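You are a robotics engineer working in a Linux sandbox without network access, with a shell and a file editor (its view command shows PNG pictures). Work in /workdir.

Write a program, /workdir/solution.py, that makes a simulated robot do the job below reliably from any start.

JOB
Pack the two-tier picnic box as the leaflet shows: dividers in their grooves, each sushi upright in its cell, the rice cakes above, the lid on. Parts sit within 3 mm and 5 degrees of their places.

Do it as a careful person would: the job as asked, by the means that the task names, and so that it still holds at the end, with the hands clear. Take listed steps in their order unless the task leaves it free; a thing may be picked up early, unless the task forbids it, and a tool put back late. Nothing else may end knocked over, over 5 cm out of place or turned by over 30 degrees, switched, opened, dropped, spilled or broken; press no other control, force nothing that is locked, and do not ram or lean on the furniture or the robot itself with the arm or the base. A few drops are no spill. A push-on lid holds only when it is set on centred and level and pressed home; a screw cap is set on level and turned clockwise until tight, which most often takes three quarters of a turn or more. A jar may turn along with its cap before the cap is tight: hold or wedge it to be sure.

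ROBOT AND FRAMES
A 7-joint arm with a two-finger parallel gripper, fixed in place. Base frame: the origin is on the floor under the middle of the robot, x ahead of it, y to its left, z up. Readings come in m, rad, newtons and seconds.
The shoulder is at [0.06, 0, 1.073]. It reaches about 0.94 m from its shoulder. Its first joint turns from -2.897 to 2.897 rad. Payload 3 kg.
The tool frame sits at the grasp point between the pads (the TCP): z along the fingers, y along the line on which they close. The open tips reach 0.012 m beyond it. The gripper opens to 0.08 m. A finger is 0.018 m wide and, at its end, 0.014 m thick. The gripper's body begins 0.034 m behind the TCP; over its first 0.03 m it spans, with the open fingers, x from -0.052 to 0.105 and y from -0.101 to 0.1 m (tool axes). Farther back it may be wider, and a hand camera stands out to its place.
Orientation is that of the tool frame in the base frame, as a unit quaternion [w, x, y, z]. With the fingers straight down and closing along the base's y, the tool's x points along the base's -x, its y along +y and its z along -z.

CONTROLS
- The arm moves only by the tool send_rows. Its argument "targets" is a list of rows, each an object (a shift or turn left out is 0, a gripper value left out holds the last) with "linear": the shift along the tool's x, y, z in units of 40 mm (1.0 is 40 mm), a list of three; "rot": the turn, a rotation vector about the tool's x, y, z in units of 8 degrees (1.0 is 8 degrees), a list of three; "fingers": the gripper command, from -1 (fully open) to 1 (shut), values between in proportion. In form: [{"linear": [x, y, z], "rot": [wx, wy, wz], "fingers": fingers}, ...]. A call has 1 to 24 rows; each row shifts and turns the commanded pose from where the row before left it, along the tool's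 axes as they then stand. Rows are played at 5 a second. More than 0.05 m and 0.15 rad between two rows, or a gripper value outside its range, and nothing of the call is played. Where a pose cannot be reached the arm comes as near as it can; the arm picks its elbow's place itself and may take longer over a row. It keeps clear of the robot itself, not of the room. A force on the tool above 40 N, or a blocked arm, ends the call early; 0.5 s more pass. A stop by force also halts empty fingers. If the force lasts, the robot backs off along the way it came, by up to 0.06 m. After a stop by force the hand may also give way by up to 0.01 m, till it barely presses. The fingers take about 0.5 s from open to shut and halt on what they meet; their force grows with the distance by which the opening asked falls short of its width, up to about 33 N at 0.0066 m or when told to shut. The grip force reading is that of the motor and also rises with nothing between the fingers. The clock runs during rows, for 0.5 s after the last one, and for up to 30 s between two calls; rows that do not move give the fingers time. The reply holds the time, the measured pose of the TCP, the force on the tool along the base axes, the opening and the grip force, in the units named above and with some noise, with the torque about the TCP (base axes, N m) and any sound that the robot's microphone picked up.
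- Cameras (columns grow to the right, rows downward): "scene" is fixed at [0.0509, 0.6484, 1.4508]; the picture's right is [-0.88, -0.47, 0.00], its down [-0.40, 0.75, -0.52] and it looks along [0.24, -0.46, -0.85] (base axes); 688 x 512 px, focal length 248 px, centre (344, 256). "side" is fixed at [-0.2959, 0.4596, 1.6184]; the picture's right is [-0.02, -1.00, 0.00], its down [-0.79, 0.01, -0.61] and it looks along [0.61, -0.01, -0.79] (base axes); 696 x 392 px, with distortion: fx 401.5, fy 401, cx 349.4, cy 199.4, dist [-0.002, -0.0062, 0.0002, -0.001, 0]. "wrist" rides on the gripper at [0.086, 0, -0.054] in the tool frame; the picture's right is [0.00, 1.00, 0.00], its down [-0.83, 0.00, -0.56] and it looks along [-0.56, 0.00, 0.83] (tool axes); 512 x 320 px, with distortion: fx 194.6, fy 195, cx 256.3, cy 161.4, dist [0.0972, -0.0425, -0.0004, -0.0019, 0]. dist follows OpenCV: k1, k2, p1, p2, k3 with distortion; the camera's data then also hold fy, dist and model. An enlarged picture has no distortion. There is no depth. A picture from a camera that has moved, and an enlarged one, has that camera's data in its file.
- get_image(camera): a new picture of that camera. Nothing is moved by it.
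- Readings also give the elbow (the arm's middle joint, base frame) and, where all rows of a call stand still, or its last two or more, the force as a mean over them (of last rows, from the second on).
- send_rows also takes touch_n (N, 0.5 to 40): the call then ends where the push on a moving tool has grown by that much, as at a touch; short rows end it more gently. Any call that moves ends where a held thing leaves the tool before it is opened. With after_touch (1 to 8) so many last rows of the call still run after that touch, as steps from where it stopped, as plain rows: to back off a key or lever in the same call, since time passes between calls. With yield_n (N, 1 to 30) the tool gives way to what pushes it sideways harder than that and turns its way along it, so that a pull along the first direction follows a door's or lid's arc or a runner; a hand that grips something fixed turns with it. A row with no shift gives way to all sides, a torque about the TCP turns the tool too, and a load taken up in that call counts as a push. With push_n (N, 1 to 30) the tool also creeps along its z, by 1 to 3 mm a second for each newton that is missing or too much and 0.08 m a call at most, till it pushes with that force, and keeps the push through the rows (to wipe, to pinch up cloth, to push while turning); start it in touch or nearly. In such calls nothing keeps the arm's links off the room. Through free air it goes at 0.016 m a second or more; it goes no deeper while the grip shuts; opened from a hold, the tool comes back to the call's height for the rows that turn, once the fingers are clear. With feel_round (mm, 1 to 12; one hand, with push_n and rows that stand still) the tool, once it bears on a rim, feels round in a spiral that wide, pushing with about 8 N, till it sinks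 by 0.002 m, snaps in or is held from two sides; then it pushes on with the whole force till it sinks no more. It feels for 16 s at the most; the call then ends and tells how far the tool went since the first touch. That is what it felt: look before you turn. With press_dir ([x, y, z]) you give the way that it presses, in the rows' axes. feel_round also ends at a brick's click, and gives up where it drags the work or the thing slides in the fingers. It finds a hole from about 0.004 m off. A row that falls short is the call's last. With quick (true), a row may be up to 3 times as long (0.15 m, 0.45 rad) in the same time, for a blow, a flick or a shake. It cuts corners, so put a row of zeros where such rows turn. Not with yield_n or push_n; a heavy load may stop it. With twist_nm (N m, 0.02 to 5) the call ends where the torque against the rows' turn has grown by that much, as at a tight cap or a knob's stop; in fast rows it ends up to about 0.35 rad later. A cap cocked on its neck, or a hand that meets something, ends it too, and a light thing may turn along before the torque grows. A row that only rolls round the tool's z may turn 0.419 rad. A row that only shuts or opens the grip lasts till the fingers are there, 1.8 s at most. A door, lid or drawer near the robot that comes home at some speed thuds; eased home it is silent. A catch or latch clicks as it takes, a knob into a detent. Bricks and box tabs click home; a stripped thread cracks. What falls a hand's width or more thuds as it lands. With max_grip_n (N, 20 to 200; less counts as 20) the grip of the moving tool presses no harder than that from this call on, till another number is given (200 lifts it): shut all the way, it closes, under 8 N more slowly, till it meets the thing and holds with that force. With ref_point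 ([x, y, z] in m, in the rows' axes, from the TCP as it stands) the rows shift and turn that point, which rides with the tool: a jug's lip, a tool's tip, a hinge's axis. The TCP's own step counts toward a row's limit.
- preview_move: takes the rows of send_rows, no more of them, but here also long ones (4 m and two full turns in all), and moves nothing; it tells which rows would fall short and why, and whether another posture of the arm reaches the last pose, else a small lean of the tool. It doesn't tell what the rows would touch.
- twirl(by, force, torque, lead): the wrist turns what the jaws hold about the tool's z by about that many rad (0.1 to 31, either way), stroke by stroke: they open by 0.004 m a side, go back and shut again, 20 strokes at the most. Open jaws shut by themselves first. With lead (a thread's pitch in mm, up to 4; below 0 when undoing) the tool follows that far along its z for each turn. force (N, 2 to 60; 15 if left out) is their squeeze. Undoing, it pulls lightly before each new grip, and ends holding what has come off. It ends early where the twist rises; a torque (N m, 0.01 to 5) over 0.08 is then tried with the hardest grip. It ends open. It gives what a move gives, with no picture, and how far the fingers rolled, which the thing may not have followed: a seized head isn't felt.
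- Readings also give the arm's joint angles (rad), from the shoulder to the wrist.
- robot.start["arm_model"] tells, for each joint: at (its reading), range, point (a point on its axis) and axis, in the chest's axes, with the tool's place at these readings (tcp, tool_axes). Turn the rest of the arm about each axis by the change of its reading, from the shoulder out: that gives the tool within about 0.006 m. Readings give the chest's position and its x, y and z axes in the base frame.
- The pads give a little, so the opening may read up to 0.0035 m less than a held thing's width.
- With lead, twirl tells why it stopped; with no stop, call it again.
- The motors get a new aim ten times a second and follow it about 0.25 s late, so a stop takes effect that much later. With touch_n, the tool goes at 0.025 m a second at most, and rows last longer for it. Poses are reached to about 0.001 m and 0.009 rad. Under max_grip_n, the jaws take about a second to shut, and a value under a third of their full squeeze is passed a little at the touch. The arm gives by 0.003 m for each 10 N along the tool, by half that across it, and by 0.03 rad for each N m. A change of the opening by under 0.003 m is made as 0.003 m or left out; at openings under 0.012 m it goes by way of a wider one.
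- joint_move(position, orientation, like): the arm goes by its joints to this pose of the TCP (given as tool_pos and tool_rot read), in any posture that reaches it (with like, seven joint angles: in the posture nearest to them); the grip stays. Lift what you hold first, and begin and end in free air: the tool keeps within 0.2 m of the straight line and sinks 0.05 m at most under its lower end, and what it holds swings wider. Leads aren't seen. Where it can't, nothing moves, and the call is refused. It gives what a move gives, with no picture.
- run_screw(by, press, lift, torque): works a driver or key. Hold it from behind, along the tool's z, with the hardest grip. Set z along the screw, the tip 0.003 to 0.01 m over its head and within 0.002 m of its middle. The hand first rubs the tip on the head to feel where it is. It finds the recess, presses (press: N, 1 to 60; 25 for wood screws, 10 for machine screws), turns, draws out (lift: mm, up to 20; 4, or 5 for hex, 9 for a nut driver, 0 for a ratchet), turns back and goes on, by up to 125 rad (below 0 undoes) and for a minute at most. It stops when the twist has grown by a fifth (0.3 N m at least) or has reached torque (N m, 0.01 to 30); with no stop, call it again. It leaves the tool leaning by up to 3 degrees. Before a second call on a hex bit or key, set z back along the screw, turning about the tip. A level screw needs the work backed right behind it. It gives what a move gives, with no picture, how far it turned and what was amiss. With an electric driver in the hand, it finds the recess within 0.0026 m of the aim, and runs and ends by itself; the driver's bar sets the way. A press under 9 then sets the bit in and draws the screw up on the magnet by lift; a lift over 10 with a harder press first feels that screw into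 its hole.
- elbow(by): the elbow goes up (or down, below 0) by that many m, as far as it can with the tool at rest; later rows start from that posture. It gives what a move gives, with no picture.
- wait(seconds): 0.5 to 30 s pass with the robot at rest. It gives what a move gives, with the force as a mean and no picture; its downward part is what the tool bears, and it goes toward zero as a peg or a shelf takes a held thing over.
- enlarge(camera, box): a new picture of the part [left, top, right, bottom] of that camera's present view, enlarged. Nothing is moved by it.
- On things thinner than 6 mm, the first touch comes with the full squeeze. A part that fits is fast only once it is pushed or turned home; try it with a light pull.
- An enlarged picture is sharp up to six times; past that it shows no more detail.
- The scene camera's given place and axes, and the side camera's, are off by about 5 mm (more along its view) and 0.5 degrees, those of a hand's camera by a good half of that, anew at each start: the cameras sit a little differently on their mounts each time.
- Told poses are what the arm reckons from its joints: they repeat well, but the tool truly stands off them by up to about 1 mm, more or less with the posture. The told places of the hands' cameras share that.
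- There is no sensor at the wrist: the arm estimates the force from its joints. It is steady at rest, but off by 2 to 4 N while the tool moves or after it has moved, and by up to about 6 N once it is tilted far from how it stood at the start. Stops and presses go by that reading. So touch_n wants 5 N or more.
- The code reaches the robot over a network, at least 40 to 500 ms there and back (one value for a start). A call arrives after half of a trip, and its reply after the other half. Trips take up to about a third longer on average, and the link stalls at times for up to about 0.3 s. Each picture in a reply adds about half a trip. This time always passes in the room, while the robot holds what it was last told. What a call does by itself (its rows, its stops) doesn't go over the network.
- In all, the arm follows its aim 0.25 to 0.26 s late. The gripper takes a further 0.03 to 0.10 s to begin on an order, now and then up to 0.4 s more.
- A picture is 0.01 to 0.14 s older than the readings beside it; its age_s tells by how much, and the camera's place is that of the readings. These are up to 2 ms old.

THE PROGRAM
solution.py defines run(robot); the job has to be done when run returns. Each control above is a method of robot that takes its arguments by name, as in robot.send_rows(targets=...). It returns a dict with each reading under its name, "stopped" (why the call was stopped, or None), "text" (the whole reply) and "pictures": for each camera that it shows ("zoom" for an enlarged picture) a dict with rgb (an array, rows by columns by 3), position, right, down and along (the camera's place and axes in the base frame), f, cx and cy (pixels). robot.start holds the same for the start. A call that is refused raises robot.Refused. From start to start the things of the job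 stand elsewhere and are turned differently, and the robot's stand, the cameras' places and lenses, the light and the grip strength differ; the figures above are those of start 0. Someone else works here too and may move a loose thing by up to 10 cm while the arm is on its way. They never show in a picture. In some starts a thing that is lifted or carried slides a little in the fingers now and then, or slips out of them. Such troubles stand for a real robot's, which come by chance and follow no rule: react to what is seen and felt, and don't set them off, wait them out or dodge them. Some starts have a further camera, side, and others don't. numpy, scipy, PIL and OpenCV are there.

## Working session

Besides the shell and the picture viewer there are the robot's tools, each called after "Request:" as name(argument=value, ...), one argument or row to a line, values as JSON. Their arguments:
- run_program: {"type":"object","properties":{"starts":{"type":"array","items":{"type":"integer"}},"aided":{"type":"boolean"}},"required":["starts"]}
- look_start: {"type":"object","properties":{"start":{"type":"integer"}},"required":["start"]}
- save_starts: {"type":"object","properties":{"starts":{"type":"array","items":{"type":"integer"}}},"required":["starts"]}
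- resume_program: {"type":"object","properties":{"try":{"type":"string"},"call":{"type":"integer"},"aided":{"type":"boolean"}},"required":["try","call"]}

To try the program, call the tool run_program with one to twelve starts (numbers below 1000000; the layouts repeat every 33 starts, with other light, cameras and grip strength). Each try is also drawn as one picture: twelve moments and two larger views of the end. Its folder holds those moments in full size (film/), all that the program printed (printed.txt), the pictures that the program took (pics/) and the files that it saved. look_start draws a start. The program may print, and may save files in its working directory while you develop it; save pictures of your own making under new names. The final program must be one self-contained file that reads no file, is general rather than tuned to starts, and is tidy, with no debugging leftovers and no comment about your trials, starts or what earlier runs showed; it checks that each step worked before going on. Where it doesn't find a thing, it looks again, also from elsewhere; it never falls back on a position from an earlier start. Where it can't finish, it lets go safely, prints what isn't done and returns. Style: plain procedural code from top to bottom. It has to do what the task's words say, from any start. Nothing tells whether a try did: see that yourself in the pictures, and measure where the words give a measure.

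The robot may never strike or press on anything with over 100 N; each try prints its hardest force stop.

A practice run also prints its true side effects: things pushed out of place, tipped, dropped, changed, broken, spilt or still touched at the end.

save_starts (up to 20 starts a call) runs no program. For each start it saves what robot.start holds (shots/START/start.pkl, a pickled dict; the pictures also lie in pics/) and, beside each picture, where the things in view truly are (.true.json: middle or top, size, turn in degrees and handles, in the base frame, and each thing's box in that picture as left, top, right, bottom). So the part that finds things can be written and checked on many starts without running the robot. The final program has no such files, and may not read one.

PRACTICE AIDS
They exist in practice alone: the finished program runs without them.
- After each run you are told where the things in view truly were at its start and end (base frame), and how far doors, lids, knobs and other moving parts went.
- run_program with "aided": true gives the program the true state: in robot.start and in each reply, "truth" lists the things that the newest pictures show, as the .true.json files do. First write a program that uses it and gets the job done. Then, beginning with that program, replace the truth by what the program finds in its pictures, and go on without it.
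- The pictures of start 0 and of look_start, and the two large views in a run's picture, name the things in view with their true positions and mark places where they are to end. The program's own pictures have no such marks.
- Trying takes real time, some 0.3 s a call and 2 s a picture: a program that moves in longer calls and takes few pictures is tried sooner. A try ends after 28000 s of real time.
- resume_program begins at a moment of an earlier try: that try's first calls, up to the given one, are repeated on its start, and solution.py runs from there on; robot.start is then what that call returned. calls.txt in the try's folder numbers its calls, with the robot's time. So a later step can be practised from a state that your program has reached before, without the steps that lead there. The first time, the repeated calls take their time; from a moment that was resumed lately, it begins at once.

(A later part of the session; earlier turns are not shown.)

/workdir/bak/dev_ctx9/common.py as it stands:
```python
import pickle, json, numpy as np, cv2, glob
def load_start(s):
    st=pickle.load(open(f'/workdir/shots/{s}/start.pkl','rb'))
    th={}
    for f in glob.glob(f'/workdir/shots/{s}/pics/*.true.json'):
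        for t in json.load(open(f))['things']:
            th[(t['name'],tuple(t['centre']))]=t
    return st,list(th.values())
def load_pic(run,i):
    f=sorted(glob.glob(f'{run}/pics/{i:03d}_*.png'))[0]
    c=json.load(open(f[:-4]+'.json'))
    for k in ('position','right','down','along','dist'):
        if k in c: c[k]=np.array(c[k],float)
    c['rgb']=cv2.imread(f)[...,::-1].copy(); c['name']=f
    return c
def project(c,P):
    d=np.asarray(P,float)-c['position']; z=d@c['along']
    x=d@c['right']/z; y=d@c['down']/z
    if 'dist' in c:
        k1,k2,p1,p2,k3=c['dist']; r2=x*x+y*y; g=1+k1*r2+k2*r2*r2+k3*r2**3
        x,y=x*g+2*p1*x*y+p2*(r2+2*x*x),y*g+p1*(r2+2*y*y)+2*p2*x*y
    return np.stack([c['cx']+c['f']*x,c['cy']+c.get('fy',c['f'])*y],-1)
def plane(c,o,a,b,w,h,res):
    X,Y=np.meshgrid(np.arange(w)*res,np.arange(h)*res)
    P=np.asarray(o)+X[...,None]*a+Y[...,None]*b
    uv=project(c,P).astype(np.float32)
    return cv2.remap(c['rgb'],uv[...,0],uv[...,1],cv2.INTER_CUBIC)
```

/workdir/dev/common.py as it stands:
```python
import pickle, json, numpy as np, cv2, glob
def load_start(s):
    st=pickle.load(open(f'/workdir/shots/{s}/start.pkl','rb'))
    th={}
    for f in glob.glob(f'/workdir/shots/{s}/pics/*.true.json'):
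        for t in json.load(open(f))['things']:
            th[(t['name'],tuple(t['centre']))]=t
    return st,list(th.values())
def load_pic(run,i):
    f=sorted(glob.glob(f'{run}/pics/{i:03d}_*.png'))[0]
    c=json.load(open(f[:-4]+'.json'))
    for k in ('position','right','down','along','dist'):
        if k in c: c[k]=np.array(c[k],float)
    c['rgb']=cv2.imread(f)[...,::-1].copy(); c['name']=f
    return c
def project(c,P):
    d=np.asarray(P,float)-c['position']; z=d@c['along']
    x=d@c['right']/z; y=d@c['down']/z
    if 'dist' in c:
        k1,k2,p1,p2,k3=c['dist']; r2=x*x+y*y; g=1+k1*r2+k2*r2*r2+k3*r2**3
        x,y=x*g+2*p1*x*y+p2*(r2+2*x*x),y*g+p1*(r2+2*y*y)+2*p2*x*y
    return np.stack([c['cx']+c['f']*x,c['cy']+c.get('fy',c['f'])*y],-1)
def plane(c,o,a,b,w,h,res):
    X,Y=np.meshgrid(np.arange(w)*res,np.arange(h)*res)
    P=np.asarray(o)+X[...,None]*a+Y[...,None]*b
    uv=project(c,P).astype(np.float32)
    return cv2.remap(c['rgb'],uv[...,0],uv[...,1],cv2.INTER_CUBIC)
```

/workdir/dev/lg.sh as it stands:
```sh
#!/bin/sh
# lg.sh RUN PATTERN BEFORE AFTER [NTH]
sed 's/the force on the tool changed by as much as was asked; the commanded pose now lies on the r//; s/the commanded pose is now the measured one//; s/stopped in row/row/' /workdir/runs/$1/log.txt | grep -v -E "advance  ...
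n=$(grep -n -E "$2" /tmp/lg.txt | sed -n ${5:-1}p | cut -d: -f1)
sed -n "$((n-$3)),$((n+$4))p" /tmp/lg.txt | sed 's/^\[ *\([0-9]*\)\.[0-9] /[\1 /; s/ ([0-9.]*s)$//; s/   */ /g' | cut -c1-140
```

```bash
cd /workdir; cat dev/p6.py dev/p6b.py
```

```text
# ---------------------------------------------------------------- finding things

STOCK = {'lower': 1, 'upper': 1, 'lid': 1, 'tuna': 2, 'salmon': 2, 'egg': 2, 'cucumber': 2, 'plum': 1,
         'pink': 2, 'green': 2}
TIERS, BOX = ('lower', 'upper'), ('lower', 'upper', 'lid')
FLAT = np.array([20 * MM, 20 * MM, 0, 0, 0, 10 * DEG])
FREE = np.array([20 * MM] * 3 + [10 * DEG] * 3)
COARSE, FINE = np.array([20, 12, 6, 3, 1.5]) * MM, np.array([6, 3, 1.5, 1]) * MM
OVERVIEW_HEIGHT = 0.31


def model(kind):
    if kind in FOOD:
        return food_model(kind)
    if kind in DIVIDER_LENGTH:
        return divider_model(kind)
    return lid_edges if kind == 'lid' else tier_edges


def facing(place, way):
    """Of the two poses that a half turn makes alike, the one whose y axis points more this way."""
    return place if place[:3, 1] @ way >= 0 else place @ pose([0, 0, 0], spin(np.pi))


def over_box(point):
    """Whether a point lies within the outline of a tier or the lid."""
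    return any(np.all(np.abs(apply(inverse(part.place), point)[:2]) < TIER_HALF) for part in things(*BOX))


def notice_box(picture):
    """Note the tiers and the lid in a wide picture: new ones, and those that have been moved."""
    for kinds, places in ((TIERS, spot_tiers(picture)), (('lid',), spot_lids(picture, now.table))):
        for place in places:
            known = [thing for thing in things(*kinds) if thing is not now.held]
            nearest = min(known, key=lambda thing: length((thing.place - place)[:3, 3]), default=None)
            distance = np.inf if nearest is None else length((nearest.place - place)[:3, 3])
            if distance > 0.13 and len(things(*kinds)) < len(kinds):
                now.things.append(Thing(kinds[-1], place, home=place))
            elif distance > 15 * MM and nearest is not None:
                place[2, 3] = nearest.place[2, 3]
                place, share = fit([picture], model(nearest.kind), place, FLAT, COARSE)
                if share > 0.7:
                    relocate(nearest, facing(place, nearest.place[:3, 1]))


def notice_food(picture):
    """Note the food in a wide picture: new pieces, and those that have been moved."""
    eye, shown = camera(picture)[:3, 3], []
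    for kind, middle, _ in spot_food(picture):
        sight = unit(middle - eye)
        same = [thing for thing in things(kind) if length(np.cross(centre(thing) + 0.01 * UP - eye, sight)) < 24 * MM]
        if not same and not over_box(middle) and (loose(kind) or len(things(kind)) < STOCK[kind]):
            same = [Thing(kind, pose([*middle[:2], now.table], np.eye(3)))]
            now.things += same
        for thing in set(same) & set(loose(kind)) if length(middle - eye) < 0.25 else ():
            thing.place = pose(thing.place[:3, 3] + (middle - centre(thing)) * [1, 1, 0], thing.place[:3, :3])
        shown += same
    for kind in FOOD:
        missed = [thing for thing in loose(kind) if thing not in shown and in_view(picture, [centre(thing)])[0]]
        missed.sort(key=lambda thing: length(centre(thing) - eye))
        for thing in missed[:max(0, len(things(kind)) - STOCK[kind])]:
            now.things.remove(thing)


def notice(picture):
    notice_box(picture)
    notice_food(picture)


def overviews():
    """Tool poses high over the table, on arcs round the robot."""
    for radius, way in ((0.53, 1), (0.36, -1), (0.66, 1)):
        for offset in np.array([-56, -28, 0, 28, 56]) * way * DEG:
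            heading = now.table_bearing + offset
            position = now.shoulder + radius * spin(heading)[:, 0]
            yield within_reach(pose([*position[:2], now.table + OVERVIEW_HEIGHT], hand(heading)))


def look_round(found):
    """Look over the table till found() holds."""
    for tool in overviews():
        if found():
            return
        travel(tool, None if now.held else FULL_OPENING)
        now.views.append(look())
        notice(now.views[-1])


def across(divider, spread=(0,)):
    """Headings from which a divider is seen from its long sides."""
    return bearing(divider.place[:3, 0]) + np.add.outer([90, -90], spread).ravel() * DEG


def views_of(thing, distance, count=2, slant=32 * DEG, headings=None, margin=14 * MM):
    """Enlarged pictures of a thing from different sides."""
    pictures = []
    for _ in range(count):
        travel(viewpoint(centre(thing), distance, slant, headings, pictures, stack(thing)), FULL_OPENING)
        pictures.append(look(thing, margin))
    return pictures


def begin(robot):
    """Find where the table is, from the tiers in the first pictures."""
    now.robot = robot
    keep(robot.start)
    now.shoulder = np.array(robot.start['chest position']) + robot.start['arm_model']['point'][0]
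    now.correction, now.things = np.eye(4), []
    now.leaflet = now.rails = np.zeros((0, 3))
    raws = robot.start['pictures']
    now.gains = balance([raws['wrist']])
    now.lens = develop(raws['wrist'], now.gains, True)
    now.mount = inverse(now.tool) @ now.lens.told
    tiers = [place for name, raw in raws.items() for place in spot_tiers(develop(raw, balance([raw]), name == 'wrist'))]
    for heading in np.array([0, 30, 60, 90, 60, 30, 0, -30, -60, -90]) * DEG:
        if not tiers:
            position = now.shoulder + 0.45 * spin(heading)[:, 0]
            follow(line(now.tool, pose([*position[:2], robot.start['tool_pos'][2]], hand(heading))))
            tiers = spot_tiers(take())
    if not tiers:
        raise Stuck('no tier is to be seen')
    middle = np.median([place[:3, 3] for place in tiers], 0)
    now.table, now.table_bearing = middle[2], bearing(middle - now.shoulder)


def calibrate(tier):
    """Fit the camera's seat on the hand to views of a tier and of the finger pads."""
    pads = take(apply(now.tool, corners(*np.array([[-12, -56, -9], [12, 56, 14]]) * MM)))
    pads.open_view[:] = 1
    pictures = views_of(tier, 0.25, 4)
    place, share = fit(pictures, tier_edges, tier.place, LEVEL, np.r_[COARSE, MM], [pads])
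    if share < 0.6:
        now.correction = np.eye(4)
        raise Trouble('the views of a tier do not agree')
    tier.place = place
    return pictures


def survey():
    """Find everything on the table, and tell the tiers apart."""
    now.things, now.views, now.rack = [], [], None
    travel(list(overviews())[2], FULL_OPENING)
    now.gains = balance([now.robot.get_image(camera='wrist')['pictures']['wrist']])
    look_round(lambda: len(now.views) >= 5 and len(things(*TIERS)) == 2 and spot_leaflet(now.views) is not None)
    if len(things(*TIERS)) < 2:
        raise Trouble('a tier is missing')
    leaflet = spot_leaflet(now.views)
    now.leaflet = now.leaflet if leaflet is None else leaflet
    near, far = sorted(things(*TIERS), key=lambda tier: length(centre(tier) - now.shoulder))
    pictures = {near: calibrate(near), far: views_of(far, 0.25)}
    far.place, share = fit(pictures[far], tier_edges, far.place, LEVEL, COARSE)
    if share < 0.6:
        raise Trouble('the views of a tier do not agree')
    lower = max(pictures, key=lambda tier: np.mean([grooves(picture, tier.place) for picture in pictures[tier]]))
    lower.kind, lower.place = 'lower', facing(lower.place, centre(lower) - now.shoulder)
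    now.table, now.things = min(near.place[2, 3], far.place[2, 3]), [near, far]
    for picture in now.views:
        notice(picture)
    look_round(lambda: all(len(things(kind)) >= count for kind, count in STOCK.items()))
    find_dividers()
    now.outline = np.array([centre(thing) for thing in now.things])


def find_dividers():
    """Look at the rack for its dividers."""
    if now.rack is None:
        racks = [rack for rack in map(spot_rack, now.views) if rack]
        if not racks:
            raise Trouble('the rack is not to be seen')
        now.rack = max(racks, key=lambda rack: rack[0])[1]
    for _ in range(3):
        before, headings = now.rack, bearing(now.rack[:3, 1]) + np.array([0, np.pi])
        travel(viewpoint(before[:3, 3] + 20 * MM * UP, 0.26, 28 * DEG, headings, but=things(*DIVIDER_LENGTH)))
        now.rack = (spot_rack(look()) or (0, before))[1]
        if length((now.rack - before)[:3, 3]) < 20 * MM:
            break
    picture = take(apply(now.rack, slab([0.11, 0.1], 0, 25 * MM)))
    missed, offsets = loose(*DIVIDER_LENGTH), []
    for kind, place in spot_dividers(picture, now.rack):
        known = min((thing for thing in missed if thing.kind == kind), default=None,
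                    key=lambda thing: length((thing.place - place)[:3, 3]))
        if not over_box(place[:3, 3]):
            offsets.append(apply(inverse(now.rack), place[:3, 3]))
            if known is None:
                now.things.append(Thing(kind, place, home=place))
            else:
                known.place = known.home = place
                missed.remove(known)
    for thing in missed:
        thing.astray = True
    if len(offsets) > 2:
        rail = sheet_points([9 * MM, np.ptp(offsets, 0)[1] / 2 + 16 * MM], 12 * MM, 4 * MM) + np.mean(offsets, 0)
        now.rails = apply(now.rack, np.vstack([rail + [side * 56 * MM, 0, 0] for side in (1, -1)]))


def search(picture, thing):
    """Look for a rigid thing all round its last place. Returns whether it is there."""
    others = [other for other in things(*TIERS) if other not in stack(thing)]
    rim, tries = ring_points(TIER_HALF, extent(thing.kind)[1, 2], 10 * MM), []
    for x, y, angle in product(*[np.arange(-105, 106, 35) * MM] * 2, np.array([0, -20, 20]) * DEG):
        place, share = fit([picture], model(thing.kind), nudged(thing.place, [x, y, 0, 0, 0, angle]), FLAT, COARSE[:4])
        if share > 0.6 and all(length((other.place - place)[:2, 3]) > 0.1 for other in others):
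            tries.append((share * in_view(picture, apply(place, rim)).mean(), place))
    merit, place = max(tries, key=lambda result: result[0], default=(0, None))
    if merit > 0.3:
        relocate(thing, facing(place, thing.place[:3, 1]))
    return merit > 0.3


def examine(thing):
    """Measure a thing where it is thought to stand. Returns the pictures."""
    kind = thing.kind
    if kind in FOOD:
        travel(viewpoint(centre(thing), 0.16, but=[thing]), FULL_OPENING)
        notice(look())
        pictures = thing in now.things and measure(thing)
        if pictures:
            return pictures
    else:
        pictures = views_of(thing, 0.2, 1, 18 * DEG, across(thing), 10 * MM) if kind in DIVIDER_LENGTH else views_of(thing, 0.25)
        place, share = fit(pictures, model(kind), thing.place, FLAT, FINE)
        if share > 0.45:
            relocate(thing, place)
            return pictures
    if kind in DIVIDER_LENGTH:
        find_dividers()
    elif kind in FOOD and len(things(kind)) > STOCK[kind] and thing in now.things:
        now.things.remove(thing)
    elif kind in FOOD or not search(look(), thing):
        thing.astray = True
    raise Trouble(f'the {kind} piece is not where it was')


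def rim_in_sight(tier, tool):
    """How many of a tier's four walls the camera would see well past the held thing."""
    view = SimpleNamespace(**{**vars(now.lens), 'told': tool @ now.mount, 'open_view': np.ones_like(now.lens.open_view)})
    mask_fingers(view, tool)
    if now.held is not None:
        cover(view, apply(tool @ inverse(now.grip), hull(now.held.kind, 5 * MM)), view.open_view, 0)
    return sum(min(in_view(view, apply(tier.place, points)).sum() / 14, 1) for points, _, _ in tier_edges(None))


def refit(tier, pictures):
    """Correct a tier's pose from close pictures. Returns whether the tier is about where it was."""
    place, share = fit(pictures, tier_edges, tier.place, [5 * MM, 5 * MM, 0.1 * MM, 0, 0, 3 * DEG], FINE)
    if share > 0.55:
        relocate(tier, place)
    return share > 0.55


def unmoved(tier):
    """Whether what the camera sees of a tier from here is about where it is thought to be."""
    place, share = fit([look()], tier_edges, tier.place, [5 * MM, 5 * MM, MM, 0, 0, 2 * DEG], FINE)
    return share > 0.55 and length((place - tier.place)[:3, 3]) < 4 * MM


def track(tier, tool):
    """Measure a tier from this pose, or from one near it that shows more of its rim."""
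    shifts = np.array(list(product(*[np.arange(-120, 121, 30) * MM] * 2, (0, 0.04, 0.08, 0.13, 0.18))))
    shifts = shifts[np.argsort(np.linalg.norm(shifts, axis=1))]
    for _ in range(3):
        points, best = around(obstacles(), tool[:3, 3], far=0.45), (np.inf, tool)
        for shift in shifts:
            if length(shift) - 4 * 0.2 > best[0]:
                break
            moved = within_reach(pose(tool[:3, 3] + shift, tool[:3, :3]))
            cost = length((moved - tool)[:3, 3]) - 0.2 * rim_in_sight(tier, moved)
            if cost < best[0] and clearance(moved, now.opening, points, None, now.held) > 5 * MM:
                best = cost, moved
        travel(best[1])
        if refit(tier, [look(tier)]):
            return
        old = tier.place
        if not search(look(), tier):
            look_round(lambda: tier.place is not old)
        tool = within_reach(tier.place @ inverse(old) @ tool)
    tier.astray = True
    raise Trouble(f'the {tier.kind} tier is not where it was')


def colour_at(colour, points):
    """How much of this colour most of the wide pictures show at each of these points."""
    seen = [np.where(in_view(view, points), sample(likeness(view, colour), project(view, points)[0]), np.nan)
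            for view in now.views]
    return np.ma.median(np.ma.masked_invalid(seen), axis=0).filled(0)


def free_spot(near):
    """A place on the bare table, within easy reach and away from everything."""
    outline = cv2.convexHull(np.vstack([now.outline, *map(centre, now.things)])[:, :2].astype(np.float32))
    points, options = obstacles()[::3, :2], []
    for x, y in product(np.arange(-0.75, 0.75, 0.02), repeat=2):
        spot = np.array([*(now.shoulder[:2] + [x, y]), now.table])
        if 0.42 < np.hypot(x, y) < 0.72 and cv2.pointPolygonTest(outline, tuple(spot[:2]), True) > -0.02:
            disc = spot + np.vstack([circle(radius * MM, 0, count=12)[0] for radius in (12, 24, 36)])
            if colour_at('white', disc).mean() > 0.93:
                room = min(np.linalg.norm(points - spot[:2], axis=1).min(), 0.11)
                options.append((length(spot - near) - 6 * room + abs(np.hypot(x, y) - 0.6), spot))
    if not options:
        raise Trouble('there is no free place on the table')
    return min(options, key=lambda option: option[0])[1]


# ---------------------------------------------------------------- finding what has gone astray

LID_MARKS = [slab(HANDLE_HALF, LID_TOP, HANDLE_TOP)] + [
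    (circle(radius, LID_TOP / MM)[0] + side * np.array([x, y, 0])) * MM
    for (x, y, radius), side in product(((-61, 47, 24), (-25, 56, 14), (-70, 6, 14)), (1, -1))]


def food_patches(kind):
    colour, (_, radius, shape) = tint(kind, True), FOOD[kind]
    profile, waist = SHAPES[shape]
    ring = np.array([(0, 0), *profile, (profile[-1][0], 0)]) * MM
    walked = np.r_[0, np.cumsum(np.linalg.norm(np.diff(ring, axis=0), axis=1))]
    stops = np.column_stack([np.interp(np.linspace(0, walked[-1], 23), walked, axis) for axis in ring.T])
    for row, (low, high) in enumerate(zip(stops, stops[1:])):
        (z, r), (dz, dr) = (low + high) / 2, high - low
        if shape == 'roll':
            shade = 'black' if z < (waist - 0.2) * MM or r > ROLL_RICE else 'rice' if r > radius else colour
        else:
            shade = colour if z > waist * MM or shape == 'cake' and z < 0.2 * MM else 'rice'
        count = int(3 + 0.8 * r / MM)
        for way in circle(1.0, 0.0, count=count)[0] @ spin(row):
            yield r * way + z * UP, (dz * way - dr * UP) * 2 * np.pi * r / count, shade


def box_patches(box, counts, top, sides, weight=1):
    size = (box[-1] - box[0]) / counts
    for cell, axis, side in product(product(*map(range, counts)), range(3), (0, 1)):
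        if cell[axis] == side * (counts[axis] - 1):
            point, normal = box[0] + (np.array(cell) + 0.5) * size, np.zeros(3)
            point[axis], normal[axis] = box[-side][axis], weight * (2 * side - 1) * size.prod() / size[axis]
            yield point, normal, top if normal[2] > 0 else sides


def skin(kind):
    """Patches of a thing's surface about its middle: their places, outward normals times area, and colours."""
    if kind in FOOD:
        patches = food_patches(kind)
    elif kind in DIVIDER_LENGTH:
        patches = box_patches(corners(*extent(kind)), (18, 1, 5), 'gold', 'gold')
    elif kind == 'lid':
        patches = [*box_patches(slab(TIER_HALF, 3 * MM, LID_TOP), (10, 9, 1), 'black', 'black'),
                   *box_patches(LID_MARKS[0], (6, 2, 2), 'red', 'red', 8)]
    else:
        patches = box_patches(slab(TIER_RED_HALF, 0, TIER_RED_TOP), (9, 8, 2), 'red', 'black')
    points, normals, shades = map(np.array, zip(*patches))
    return points - extent(kind).mean(0), 4 * normals / np.linalg.norm(normals, axis=1).sum(), shades


def unexplained(picture, thing, colour=None):
    """A mask of the picture without the other things that could hide this one, or show this colour of it."""
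    mask = np.ones_like(picture.open_view)
    for other in sorted(now.things, key=lambda other: other.place[2, 3]):
        if other is thing or other.astray:
            continue
        cover(picture, apply(other.place, hull(other.kind, 1.5 * MM)), mask, 0)
        if other.kind in TIERS and colour != 'red':
            cover(picture, apply(other.place, slab(TIER_INNER_HALF, TIER_HEIGHT, TIER_HEIGHT)), mask, 1)
        if other.kind == 'lid' and colour != 'black':
            cover(picture, apply(other.place, hull('lid', 2 * MM)), mask, 1)
            for mark in LID_MARKS if colour in ('gold', 'egg') else LID_MARKS[:1]:
                cover(picture, apply(other.place, mark), mask, 0)
    if len(now.leaflet) and colour:
        cover(picture, now.leaflet[now.leaflet[:, 2] > now.table + 0.025], mask, 0)
    return mask & picture.open_view


def evidence(picture, thing, colour, size):
    """A map of how much each pixel speaks for or against a patch of a thing that has this colour."""
    match = likeness(picture, colour)
    worth = np.full_like(match, {'rice': 0.1, 'black': 0.6}.get(colour, 1.0))
    for other in things(*BOX) if colour == 'rice' else []:
        cover(picture, apply(other.place, hull(other.kind, -3 * MM)), worth, 0.8)
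    rarity = 1 - gaussian_filter(match, size, truncate=2)
    return (match * (0.3 + worth * rarity) - 0.3) * unexplained(picture, thing, colour)


def locate(thing, pictures, point, reach):
    """The pose, within reach of a point, in which a thing best accounts for the colours in the pictures."""
    points, normals, shades = skin(thing.kind)
    colours, layer = np.unique(shades, return_inverse=True)
    chance, maps, seeds = np.random.default_rng(0), [], []
    for picture in pictures:
        size = (0.12 if thing.kind in BOX else 0.022) * picture.focal[0] / length(point - camera(picture)[:3, 3])
        layers = np.stack([evidence(picture, thing, colour, size) for colour in colours])
        maps.append(np.pad(layers, ((0, 0), (1, 1), (1, 1))))
        weights = np.maximum(layers.max(0), 0).ravel().astype(float) ** 2 + 1e-6
        rows, columns = np.divmod(chance.choice(weights.size, 20000, p=weights / weights.sum()), picture.size[0])
        seeds.append(onto_level(picture, np.c_[columns, rows], now.table + 0.12 * chance.random((20000, 1)) ** 2))

    def merits(middles, turns):
        total = 0
        for picture, layers in zip(pictures, maps):
            spots = project(picture, middles[:, None] + points @ turns.transpose(0, 2, 1))[0]
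            columns, rows = np.clip(spots + 1.5, 0, picture.size + 1).astype(int).transpose(2, 0, 1)
            sight = camera(picture)[:3, 3] - middles
            nearness = np.clip((camera(picture)[2, 3] - point[2]) / sight[:, 2:], 0, 1.6) ** 2
            sight = nearness * unit(np.einsum('nij,ni->nj', turns, sight))
            total = total + np.sum(layers[layer, rows, columns] * np.maximum(sight @ normals.T, 0), 1) / len(pictures)
        foot, support = middles[:, 2] + (turns[:, 2] @ points.T).min(1), now.table + 12 * MM
        for other in set(things(*BOX)) - {thing}:
            over = np.all(np.abs(apply(inverse(other.place), middles)[:, :2]) < TIER_HALF, 1)
            support = np.maximum(support, over * (other.place[2, 3] + extent(other.kind)[1, 2]))
        unsupported = np.abs(foot - np.clip(foot, now.table - MM, support))
        return total - 40 * unsupported - (np.linalg.norm((middles - point)[:, :2], axis=1) > reach)

    seeds = np.vstack(seeds)
    seeds = seeds[np.linalg.norm((seeds - point)[:, :2], axis=1) < reach]
    middles = chance.permutation(np.vstack([seeds, [point]]))[:6000]
    ranges = [1, 0.5, 1] if thing.kind in FOOD else [1, 0.1, 0.2] if thing.kind in BOX else [1, 0.06, 1]
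    turns = Rotation.from_euler('ZYX', chance.uniform(-np.pi, np.pi, (len(middles), 3)) * ranges).as_matrix()
    firsts = np.concatenate([merits(middles[i:i + 900], turns[i:i + 900]) for i in range(0, len(middles), 900)])
    middles, turns = (poses[np.argsort(-firsts)[:900]] for poses in (middles, turns))
    nimble = 1.5 / np.maximum(np.linalg.norm(np.abs(points).max(0) * (1 - np.eye(3)), axis=1), 0.018)
    for step in np.geomspace(7, 0.4, 14) * MM:
        kept = int(10 + 30 * step / MM)
        best = np.resize(np.argsort(-merits(middles, turns))[:kept], 900)
        steps = step * (np.arange(900) > kept)[:, None] * chance.random((900, 1)) ** 0.5
        middles = middles[best] + steps * chance.normal(size=(900, 3))
        turns = turns[best] @ turn(steps * nimble * chance.normal(size=(900, 3)))
    return pose(middles[0] - turns[0] @ extent(thing.kind).mean(0), turns[0]), merits(middles[:1], turns[:1])[0]


def turned_about_middle(kind, place, vector):
    middle = extent(kind).mean(0)
    return place @ pose(middle - turn(vector) @ middle, turn(vector))


def fit_freely(thing, pictures):
    """The pose of a rigid thing near its supposed one, however it lies, and how well it matches."""
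    kind, thin = thing.kind, thing.kind in DIVIDER_LENGTH

    def best(starts):
        return max((fit(pictures, model(kind), start, 2 * FREE, np.r_[COARSE[thin:], MM]) for start in starts),
                   key=lambda result: result[1])

    tilts = product((0, 35, -35, 90), [0]) if thin else product((0, 15, -15), repeat=2)
    starts = thing.place, locate(thing, pictures, centre(thing), 0.05)[0]
    place, share = best(turned_about_middle(kind, start, np.array([*angles, 0]) * DEG) for start, angles in product(starts, tilts))
    if thin:
        place, share = best(nudged(place, [along * MM, 0, 0, 0, 0, 0]) for along in (0, -15, 15, -30, 30))
        twins = [place, turned_about_middle(kind, place, [np.pi, 0, 0])]
        place = min(twins, key=tilt) if kind == 'plain' else max(
            twins, key=lambda twin: sum(notches(picture, twin, kind) for picture in pictures))
    return place, share


def could_lie(thing, place):
    """Whether a thing would rest on something in this pose, and be neither another thing nor print on the leaflet."""
    middle, points = apply(place, extent(thing.kind).mean(0)), obstacles(thing)[len(now.leaflet):]
    beneath = points[np.linalg.norm((points - middle)[:, :2], axis=1) < np.ptp(extent(thing.kind)[:, 0]) / 2 + 12 * MM]
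    peers = [centre(other) for other in things(*DIVIDER_LENGTH, *FOOD) if other is not thing and not other.astray]
    return (now.table - 12 * MM < bottom(thing.kind, place) < beneath[:, 2].max(initial=now.table) + 20 * MM
            and np.linalg.norm(np.vstack([now.leaflet, *peers]) - middle, axis=1).min(initial=1) > 14 * MM)


def measure(thing):
    """Measure a thing from two sides, however it lies. Returns the pictures, or None if it is not there."""
    kind, boxed = thing.kind, over_box(centre(thing))
    if kind in DIVIDER_LENGTH:
        pictures = views_of(thing, 0.2, 3, 26 * DEG, across(thing, (0, -20, 20)), 25 * MM)
    else:
        pictures = views_of(thing, 0.16 if kind in FOOD else 0.27, slant=(22 if boxed else 32) * DEG)
    if kind in FOOD:
        for picture in pictures if boxed else []:
            picture.open_view = unexplained(picture, thing)
        place, merit = fit_food(kind, pictures, centre(thing), boxed)
    else:
        place, merit = fit_freely(thing, pictures)
    if merit < 0.55 or not could_lie(thing, place):
        return None
    relocate(thing, place if kind in FOOD else facing(place, thing.place[:3, 1]))
    return pictures


def seek(thing):
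    """Find a thing, near its last place first and then all over the table. Returns the close pictures."""
    last = centre(thing)
    close = bottom(thing.kind, thing.place) > now.table + 6 * MM and measure(thing)
    if close:
        return close
    spots = [np.r_[(now.shoulder + 0.55 * spin(now.table_bearing + offset * DEG)[:, 0])[:2], now.table]
             for offset in (-45, -15, 15, 45)]
    near, far = [(last, 0.16)], [(spot, 0.3) for spot in sorted(spots, key=lambda spot: length(spot - last))]
    way = [] if thing.home is None else [(0.3 * last + 0.7 * thing.home[:3, 3], 0.2)]
    for areas, slant, least in ((near + way, 22, 0.06), (near + way, 48, 0.02), (far, 22, 0.08), (far, 45, 0.03)):
        for point, reach in areas:
            pictures = []
            for _ in range(3):
                travel(viewpoint(point, 0.1 + reach * 0.8, slant * DEG, earlier=pictures, but=stack(thing)), FULL_OPENING)
                pictures.append(look())
            for _ in range(3):
                place, merit = locate(thing, pictures, point, reach)
                if merit < least:
                    break
                relocate(thing, place if thing.kind in FOOD else facing(place, thing.place[:3, 1]))
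                close = could_lie(thing, place) and measure(thing)
                if close:
                    return close
                for picture in pictures:
                    cover(picture, apply(place, hull(thing.kind, 4 * MM)), picture.open_view, 0)
    raise Stuck(f'the {thing.kind} piece is not to be found')
```

```bash
cd /workdir; cat runs/044_start99/printed.txt | tail -20; dev/lg.sh 044_start99 "Stuck|cannot be brought" 60 3; ls runs/044_start99
```

```text
Stopped: the lower tier cannot be brought within reach. Not done: long, short, short, tuna, tuna, salmon, salmon, plum, cucumber, cucumber, egg, egg, upper, plain, pink, pink, green, green, lid.
calls.txt
film
film.png
log.txt
pics
printed.txt
recs.pkl
solution.pysed: invalid option -- '6'
Usage: sed [OPTION]... {script-only-if-no-other-script} [input-file]...

  -n, --quiet, --silent
                 suppress automatic printing of pattern space
      --debug
                 annotate program execution
  -e script, --expression=script
                 add the script to the commands to be executed
  -f script-file, --file=script-file
                 add the contents of script-file to the commands to be executed
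  --follow-symlinks
                 follow symlinks when processing in place
  -i[SUFFIX], --in-place[=SUFFIX]
                 edit files in place (makes backup if SUFFIX supplied)
  -l N, --line-length=N
                 specify the desired line-wrap length for the 'l' command
  --posix
                 disable all GNU extensions.
  -E, -r, --regexp-extended
                 use extended regular expressions in the script
                 (for portability use POSIX -E).
  -s, --separate
                 consider files as separate rather than as a single,
                 continuous long stream.
      --sandbox
                 operate in sandbox mode (disable e/r/w commands).
  -u, --unbuffered
                 load minimal amounts of data from the input files and flush
                 the output buffers more often
  -z, --null-data
                 separate lines by NUL characters
      --help     display this help and exit
      --version  output version information and exit

If no -e, --expression, -f, or --file option is given, then the first
non-option argument is taken as the sed script to interpret.  All
remaining arguments are names of input files; if no input files are
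specified, then the standard input is read.

GNU sed home page: <https://www.gnu.org/software/sed/>.
General help using GNU software: <https://www.gnu.org/gethelp/>.
```

```bash
cd /workdir; wc -l runs/044_start99/log.txt; tail -70 runs/044_start99/log.txt | cut -c1-170
```

```text
73 runs/044_start99/log.txt
[  63.3 c34 p17]    notches -> 0.85 (0.0s)
[  63.3 c34 p17]    notches -> 0.85 (0.0s)
[  63.3 c34 p17]    notches -> 0.03 (0.0s)
[  63.3 c34 p17]    notches -> 0.06 (0.0s)
[  63.3 c34 p17]    notches -> 0.65 (0.0s)
[  63.3 c34 p17]    notches -> 0.65 (0.0s)
[  63.3 c34 p17]    notches -> 0.06 (0.0s)
[  63.3 c34 p17]    notches -> 0.06 (0.0s)
[  63.3 c34 p17]    notches -> 1.01 (0.0s)
[  63.3 c34 p17]    notches -> 1.01 (0.0s)
[  63.3 c34 p17]    notches -> 1.08 (0.0s)
[  63.3 c34 p17]    notches -> 1.08 (0.0s)
[  63.3 c34 p17]    notches -> 0.06 (0.0s)
[  63.3 c34 p17]    notches -> 0.06 (0.0s)
[  63.3 c34 p17]   find_dividers -> ['long', 'long', 'short', 'short', 'plain'] (0.8s)
[  63.3 c34 p17]  survey -> table 739.3 leaflet 2535 corr [-1.3  0.1  2. ] [ 0.2 -0.5 -0.1]
      lower [548.3 476.  741.6] y-45.1 t0.0 d0.682
      upper [839.4 323.2 739.3] y47.5 t0.0 d0.844
      pink [598.8 157.5 739.3] y0.0 t0.0 d0.561
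      green [700.5 201.4 739.3] y0.0 t0.0 d0.672
      pink [716.6 402.5 739.3] y0.0 t0.0 d0.770
      green [520.9 257.3 739.3] y0.0 t0.0 d0.528
      lid [432.3 693.1 739.3] y128.8 t0.0 d0.787
      egg [284.8 558.5 739.3] y0.0 t0.0 d0.602
      egg [223.4 537.5 739.3] y0.0 t0.0 d0.562
      tuna [224.9 457.2 739.3] y0.0 t0.0 d0.486
      cucumber [122.1 549.9 739.3] y0.0 t0.0 d0.554
      cucumber [238.7 812.3 739.3] y0.0 t0.0 d0.832
      salmon [247.2 735.6 739.3] y0.0 t0.0 d0.759
      salmon [ 65.  635.4 739.3] y0.0 t0.0 d0.636
      tuna [165.  487.8 739.3] y0.0 t0.0 d0.499
      plum [ 71.5 721.4 739.3] y0.0 t0.0 d0.722
      long [463.4 391.  743.3] y135.0 t0.0 d0.562
      long [443.4 371.2 743.3] y134.9 t0.0 d0.534
      short [423.6 351.4 743.3] y134.9 t0.0 d0.506
      short [403.6 331.4 743.3] y134.9 t0.0 d0.478
      plain [383.6 311.6 743.3] y134.9 t0.0 d0.449 (4.6s)
[  63.3 c34 p17]  pack ==================== ('long', 'lower', 0, 26, 8, 0)
[  63.3 c34 p17]   plan -> 0.3 lean 0 at [-3.5  0.  24. ] worldlean 0 (0.0s)
[  63.3 c34 p17]   plan -> 0.3 lean 0 at [-3.5  0.  24. ] worldlean 0 (0.0s)
[  63.3 c34 p17]   plan -> 0.1 lean 0 at [ 8.5  0.  24. ] worldlean 0 (0.0s)
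[  63.3 c34 p17]   plan -> 0.1 lean 0 at [ 8.5  0.  24. ] worldlean 0 (0.0s)
[  66.8 c36 p18]    fit examine long share 0.89 d[ 0.1  0.4 -0. ] r[-0. -0.  0.] ERR[ 0.  -1.  -0.9] tilt0 dyaw-0.1
[  66.8 c36 p18]   plan -> 0.3 lean 0 at [-3.5  0.  24. ] worldlean 0 (0.0s)
[  71.6 c38 p19]    fit pick long share 1.00 d[0. 0. 0.] r[-0. -0. -0.] ERR[ 0.  -1.  -0.9] tilt0 dyaw-0.1
[  71.6 c38 p19]    fit pick long share 0.93 d[0.1 0.1 0. ] r[-0.   0.  -0.1] ERR[-0.1 -1.  -0.9] tilt0 dyaw-0.1
[  80.4 c46 p20]    fit check_grip long share 0.96 d[-0.   0.2  0. ] r[-0.   0.  -0.2] ERR[ 1.8 -2.  -0.8] tilt0 dyaw-0.3
[  80.4 c46 p20]   pick -> opening 3.2 squeeze 34.0 (0.1s)
[  84.1 c48 p21]    fit refit lower share 1.00 d[ 0.4 -0.1 -0. ] r[-0.   0.  -0.1] ERR[ 0.5 -1.3 -0.4] tilt0 dyaw-0.2
[  85.5 c50 p22]    fit check_grip long share 0.96 d[-0.  0.  0.] r[-0.  0.  0.] ERR[ 1.1 -1.9 -0.6] tilt0 dyaw0.2
[  85.5 c51 p23]    fit match_end long share 1.00 d[ 1.1  0.  -0. ] r[0. 0. 0.] ERR[ 0.3 -1.2 -0.6] tilt0 dyaw0.2
[  85.5 c51 p23]    fit match_end lower share 1.00 d[-0.4 -0.  -0. ] r[-0. -0.  0.] ERR[ 0.2 -1.  -0.4] tilt0 dyaw-0.2
[  92.5 c55 p23]    STOP send_rows 19 {'touch_n': 10} stopped in row 16: the force on the tool changed by as much as was asked; the commanded pose now lies on the r F [0.
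[  94.2 c57 p24]    fit check_grip long share 0.40 d[-0.  -0.1  0. ] r[0. 0. 0.] ERR[-0.1 -0.1  0.1] tilt13 dyaw0.0
[  94.2 c57 p24]    square_up 
[ 105.8 c62 p25]    fit refit lower share 0.07 d[-0.2 -4.   0. ] r[-0.   0.  -1.1] ERR[14.3  3.3 -0.4] tilt0 dyaw-9.3
[ 105.8 c63 p26]    search -> True (2.2s)
[ 110.2 c65 p27]    fit refit lower share 0.98 d[-0.3 -0.   0.1] r[-0.   0.   0.1] ERR[ 0.2 -0.6 -0.3] tilt0 dyaw0.2
[ 111.5 c67 p28]    fit check_grip long share 0.98 d[0. 0. 0.] r[-0.  0. -0.] ERR[ 0.7 -1.3 -1.4] tilt2 dyaw0.3
[ 111.5 c68 p29]    fit match_end long share 1.00 d[-0.2  0.   0. ] r[-0. -0. -0.] ERR[ 0.9 -1.4 -1.5] tilt2 dyaw0.3
[ 111.5 c68 p29]    fit match_end lower share 1.00 d[ 0.3 -0.   0. ] r[-0.  0.  0.] ERR[ 0.5 -0.8 -0.3] tilt0 dyaw0.2
[ 122.2 c73 p29]    STOP send_rows 13 {'touch_n': 10} stopped in row 12: the force on the tool changed by as much as was asked; the commanded pose now lies on the r F [0.
[ 122.2 c73 p29]    let_go long rel lower [ 0.1 26.4  6.7] y179.8 t0.6 F[0.3 1.6 1.7] open 3.2 sq 34.0
[ 137.6 c81 p31]    fit refit lower share 1.00 d[ 0.8  0.1 -0.1] r[-0.   0.  -0.1] ERR[ 0.2 -1.2 -0.4] tilt0 dyaw0.1
[ 137.6 c81 p31]    fit inspect long share 0.87 d[ 0.9 -0.2  0.5] r[-0.2  0.1 -0. ] ERR[ 0.4 -1.1 -0.1] tilt0 dyaw0.1
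[ 137.6 c81 p31]   inspect -> [ 0.9 -0.2  0.5] y-0.0 t0.2 share 0.87 (0.2s)
[ 137.6 c81 p31]  pack ==================== ('long', 'lower', 0, -26, 8, 0)
[ 137.6 c81 p31]   plan -> inf  (0.0s)
[ 137.6 c81 p31] give_up 
[ 141.1 c82 p31] END real 228 cpu 10
```

View /workdir/runs/044_start99/film.png

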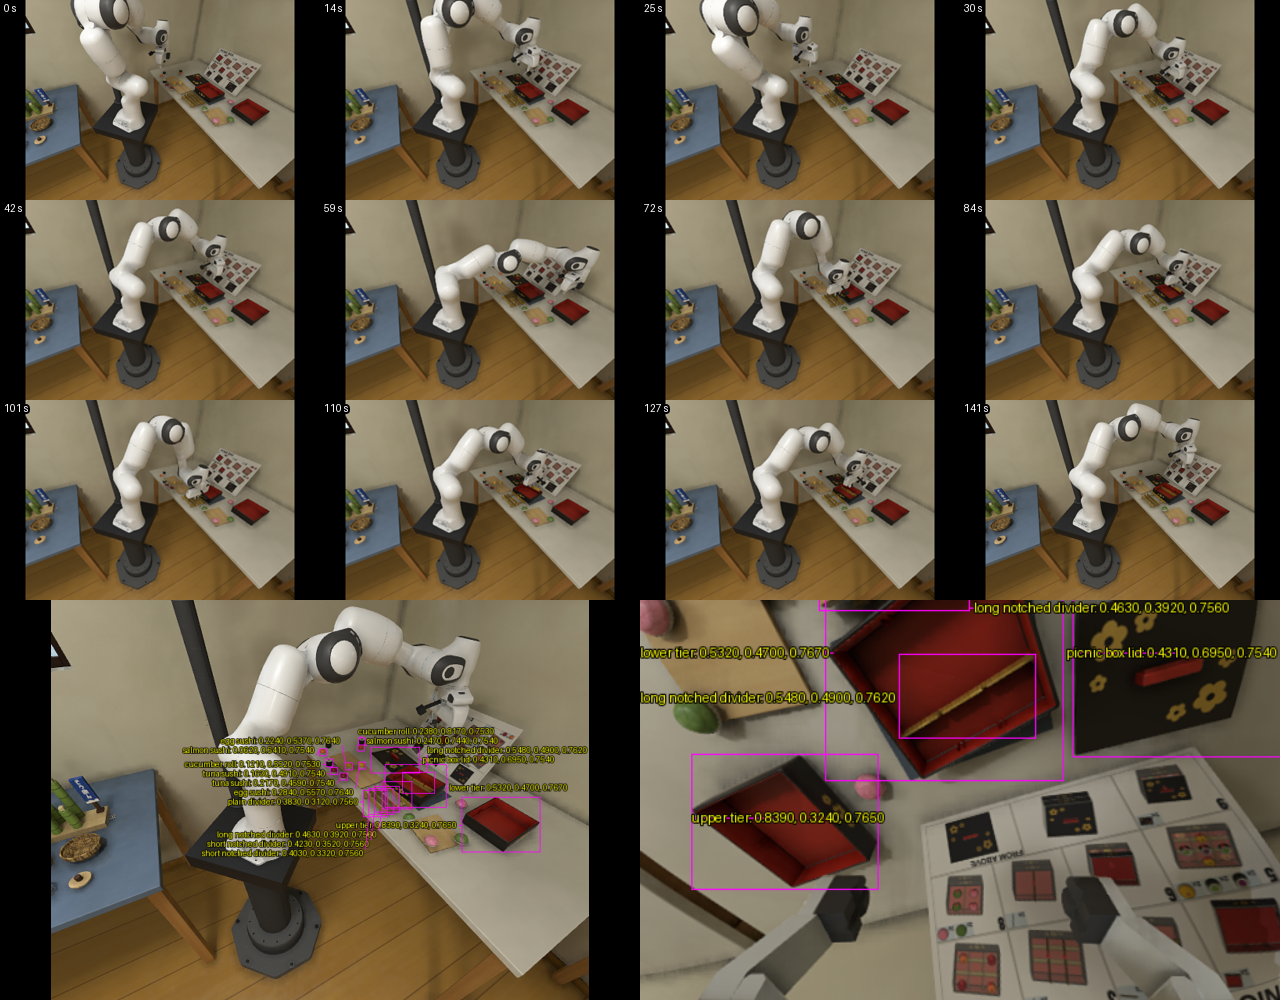

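```bash
cd /workdir; grep "STOP" runs/044_start99/log.txt | cut -c1-330; sed -n 50,66p runs/044_start99/calls.txt | cut -c1-200; ls runs/044_start99/pics | sed -n 20,34p; cat dev/off.py | head -80
```

```text
[  92.5 c55 p23]    STOP send_rows 19 {'touch_n': 10} stopped in row 16: the force on the tool changed by as much as was asked; the commanded pose now lies on the r F [0.2 0.  2. ]
[ 122.2 c73 p29]    STOP send_rows 13 {'touch_n': 10} stopped in row 12: the force on the tool changed by as much as was asked; the commanded pose now lies on the r F [0.3 1.6 1.7]
50 85.6 s get_image
51 85.9 s enlarge
52 86.9 s send_rows
53 87.7 s send_rows
54 88.6 s send_rows
55 92.5 s send_rows
56 94.2 s send_rows
57 94.3 s get_image
58 97.3 s send_rows
59 101.0 s send_rows
60 102.9 s send_rows
61 105.8 s send_rows
62 106.0 s get_image
63 106.2 s get_image
64 110.2 s send_rows
65 110.3 s get_image
66 111.5 s send_rows
018_wrist.png
021_wrist.json
021_wrist.png
022_zoom.json
022_zoom.png
025_zoom.json
025_zoom.png
028_zoom.json
028_zoom.png
032_zoom.json
032_zoom.png
035_zoom.json
035_zoom.png
037_zoom.json
037_zoom.png
# offline loader: from off import *
import glob as _g, pickle, sys, time
exec(compile(''.join(open(f).read() for f in sorted(_g.glob('/workdir/dev/p[0-9]*.py'))),'sol','exec'))
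from common import load_start, load_pic
np.set_printoptions(precision=4,suppress=True,linewidth=170)
now.correction=np.eye(4)
def load_cap(run):
    d=pickle.load(open(f'/workdir/runs/{run}/cap.pkl','rb')); now.correction=np.eye(4)
    now.gains=balance([d['log'][0]['pic']]); P=[]
    for l in d['log']:
        now.tool=l['tool']; now.opening=l['opening']; p=develop(l['pic'],now.gains,True); p.tag=l['tag']; P.append(p)
    return P,d['start']['truth'],d
def show(p,k=1):
    im=np.clip(p.rgb[...,::-1]*150,0,255).astype(np.uint8); im[p.open_view==0]//=2
    return cv2.resize(im,None,fx=k,fy=k,interpolation=cv2.INTER_CUBIC)
def draw(im,p,model,place,k=1,col=(255,255,0)):
    for pts,_,c in model(apply(inverse(place),camera(p)[:3,3])):
        if len(pts):
            for u in project(p,apply(place,pts))[0]:
                if abs(u).max()<3000: cv2.circle(im,tuple(np.round(((u+.5)*k-.5)*16).astype(int)),12,col,-1,cv2.LINE_AA,4)
    return im
def sheet(ims,cols,name='/workdir/tmp/m.png'):
    H=max(i.shape[0] for i in ims); W=max(i.shape[1] for i in ims); ims=[np.pad(i,((0,H-i.shape[0]),(0,W-i.shape[1]),(0,0))) for i in ims]
    while len(ims)%cols: ims.append(ims[0]*0)
    cv2.imwrite(name,np.vstack([np.hstack(ims[i:i+cols]) for i in range(0,len(ims),cols)]))
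def ps(T): return f"{np.round(T[:3,3]*1000,1)} yaw {np.degrees(bearing(T[:3,0])):.1f} tilt {np.degrees(angle_between(T[:3,2],UP)):.1f}"

def calib(P,th):
    C=[p for p in P if p.tag=='cal']; F=[p for p in P if p.tag=='fing' and p.opening>.05]
    for p in F: p.open_view[:]=1
    T=pose(np.array(th[0]['centre'])-0.025*UP,spin(th[0]['yaw']*DEG)); now.table=0.74
    return fit(C,tier_edges,T,LEVEL,np.array([8,5,3,2,1,1])*MM,F)
RUNS=[r[14:] for r in sorted(_g.glob('/workdir/runs/008*'))]

def load_recs(run):
    d=pickle.load(open(f'/workdir/runs/{run}/recs.pkl','rb')); vars(now).update(d['now'])
    files=sorted((f for f in _g.glob(f'/workdir/runs/{run}/pics/*.png') if not f.split('/')[-1].startswith('000')),key=lambda f:int(f.split('/')[-1].split('_')[0]))
    for r in d['recs']:
        for q in r['pics']: q['file']=files[q['n']-1] if q['n']<=len(files) else None
    return d['recs']
def raw_of(f):
    import json; from PIL import Image
    raw=json.load(open(f[:-3]+'json')); raw['rgb']=np.array(Image.open(f).convert('RGB')); return raw
def pics_of(r):
    now.correction=r['correction']; now.table=r['table']; now.gains=r['gains']; P=[]
    for q in r['pics']:
        now.tool=q['tool']; now.opening=q['opening']; p=develop(q.get('raw') or raw_of(q['file']),r['gains'],True); p.n=q['n']
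        p.open_view=np.unpackbits(q['view'])[:p.open_view.size].reshape(p.open_view.shape); P.append(p)
    return P
def caption(im,t): cv2.putText(im,t,(3,14),0,0.45,(0,255,255),1); return im
def err(r,place):
    k=r['kind']; c=apply(place,extent(k).mean(0)); T=[t for t in r['truth'] if k in t['name']]
    if not T: return None
    t=min(T,key=lambda t:length(c-t['centre'])); return (c-t['centre'])*1e3, t
```

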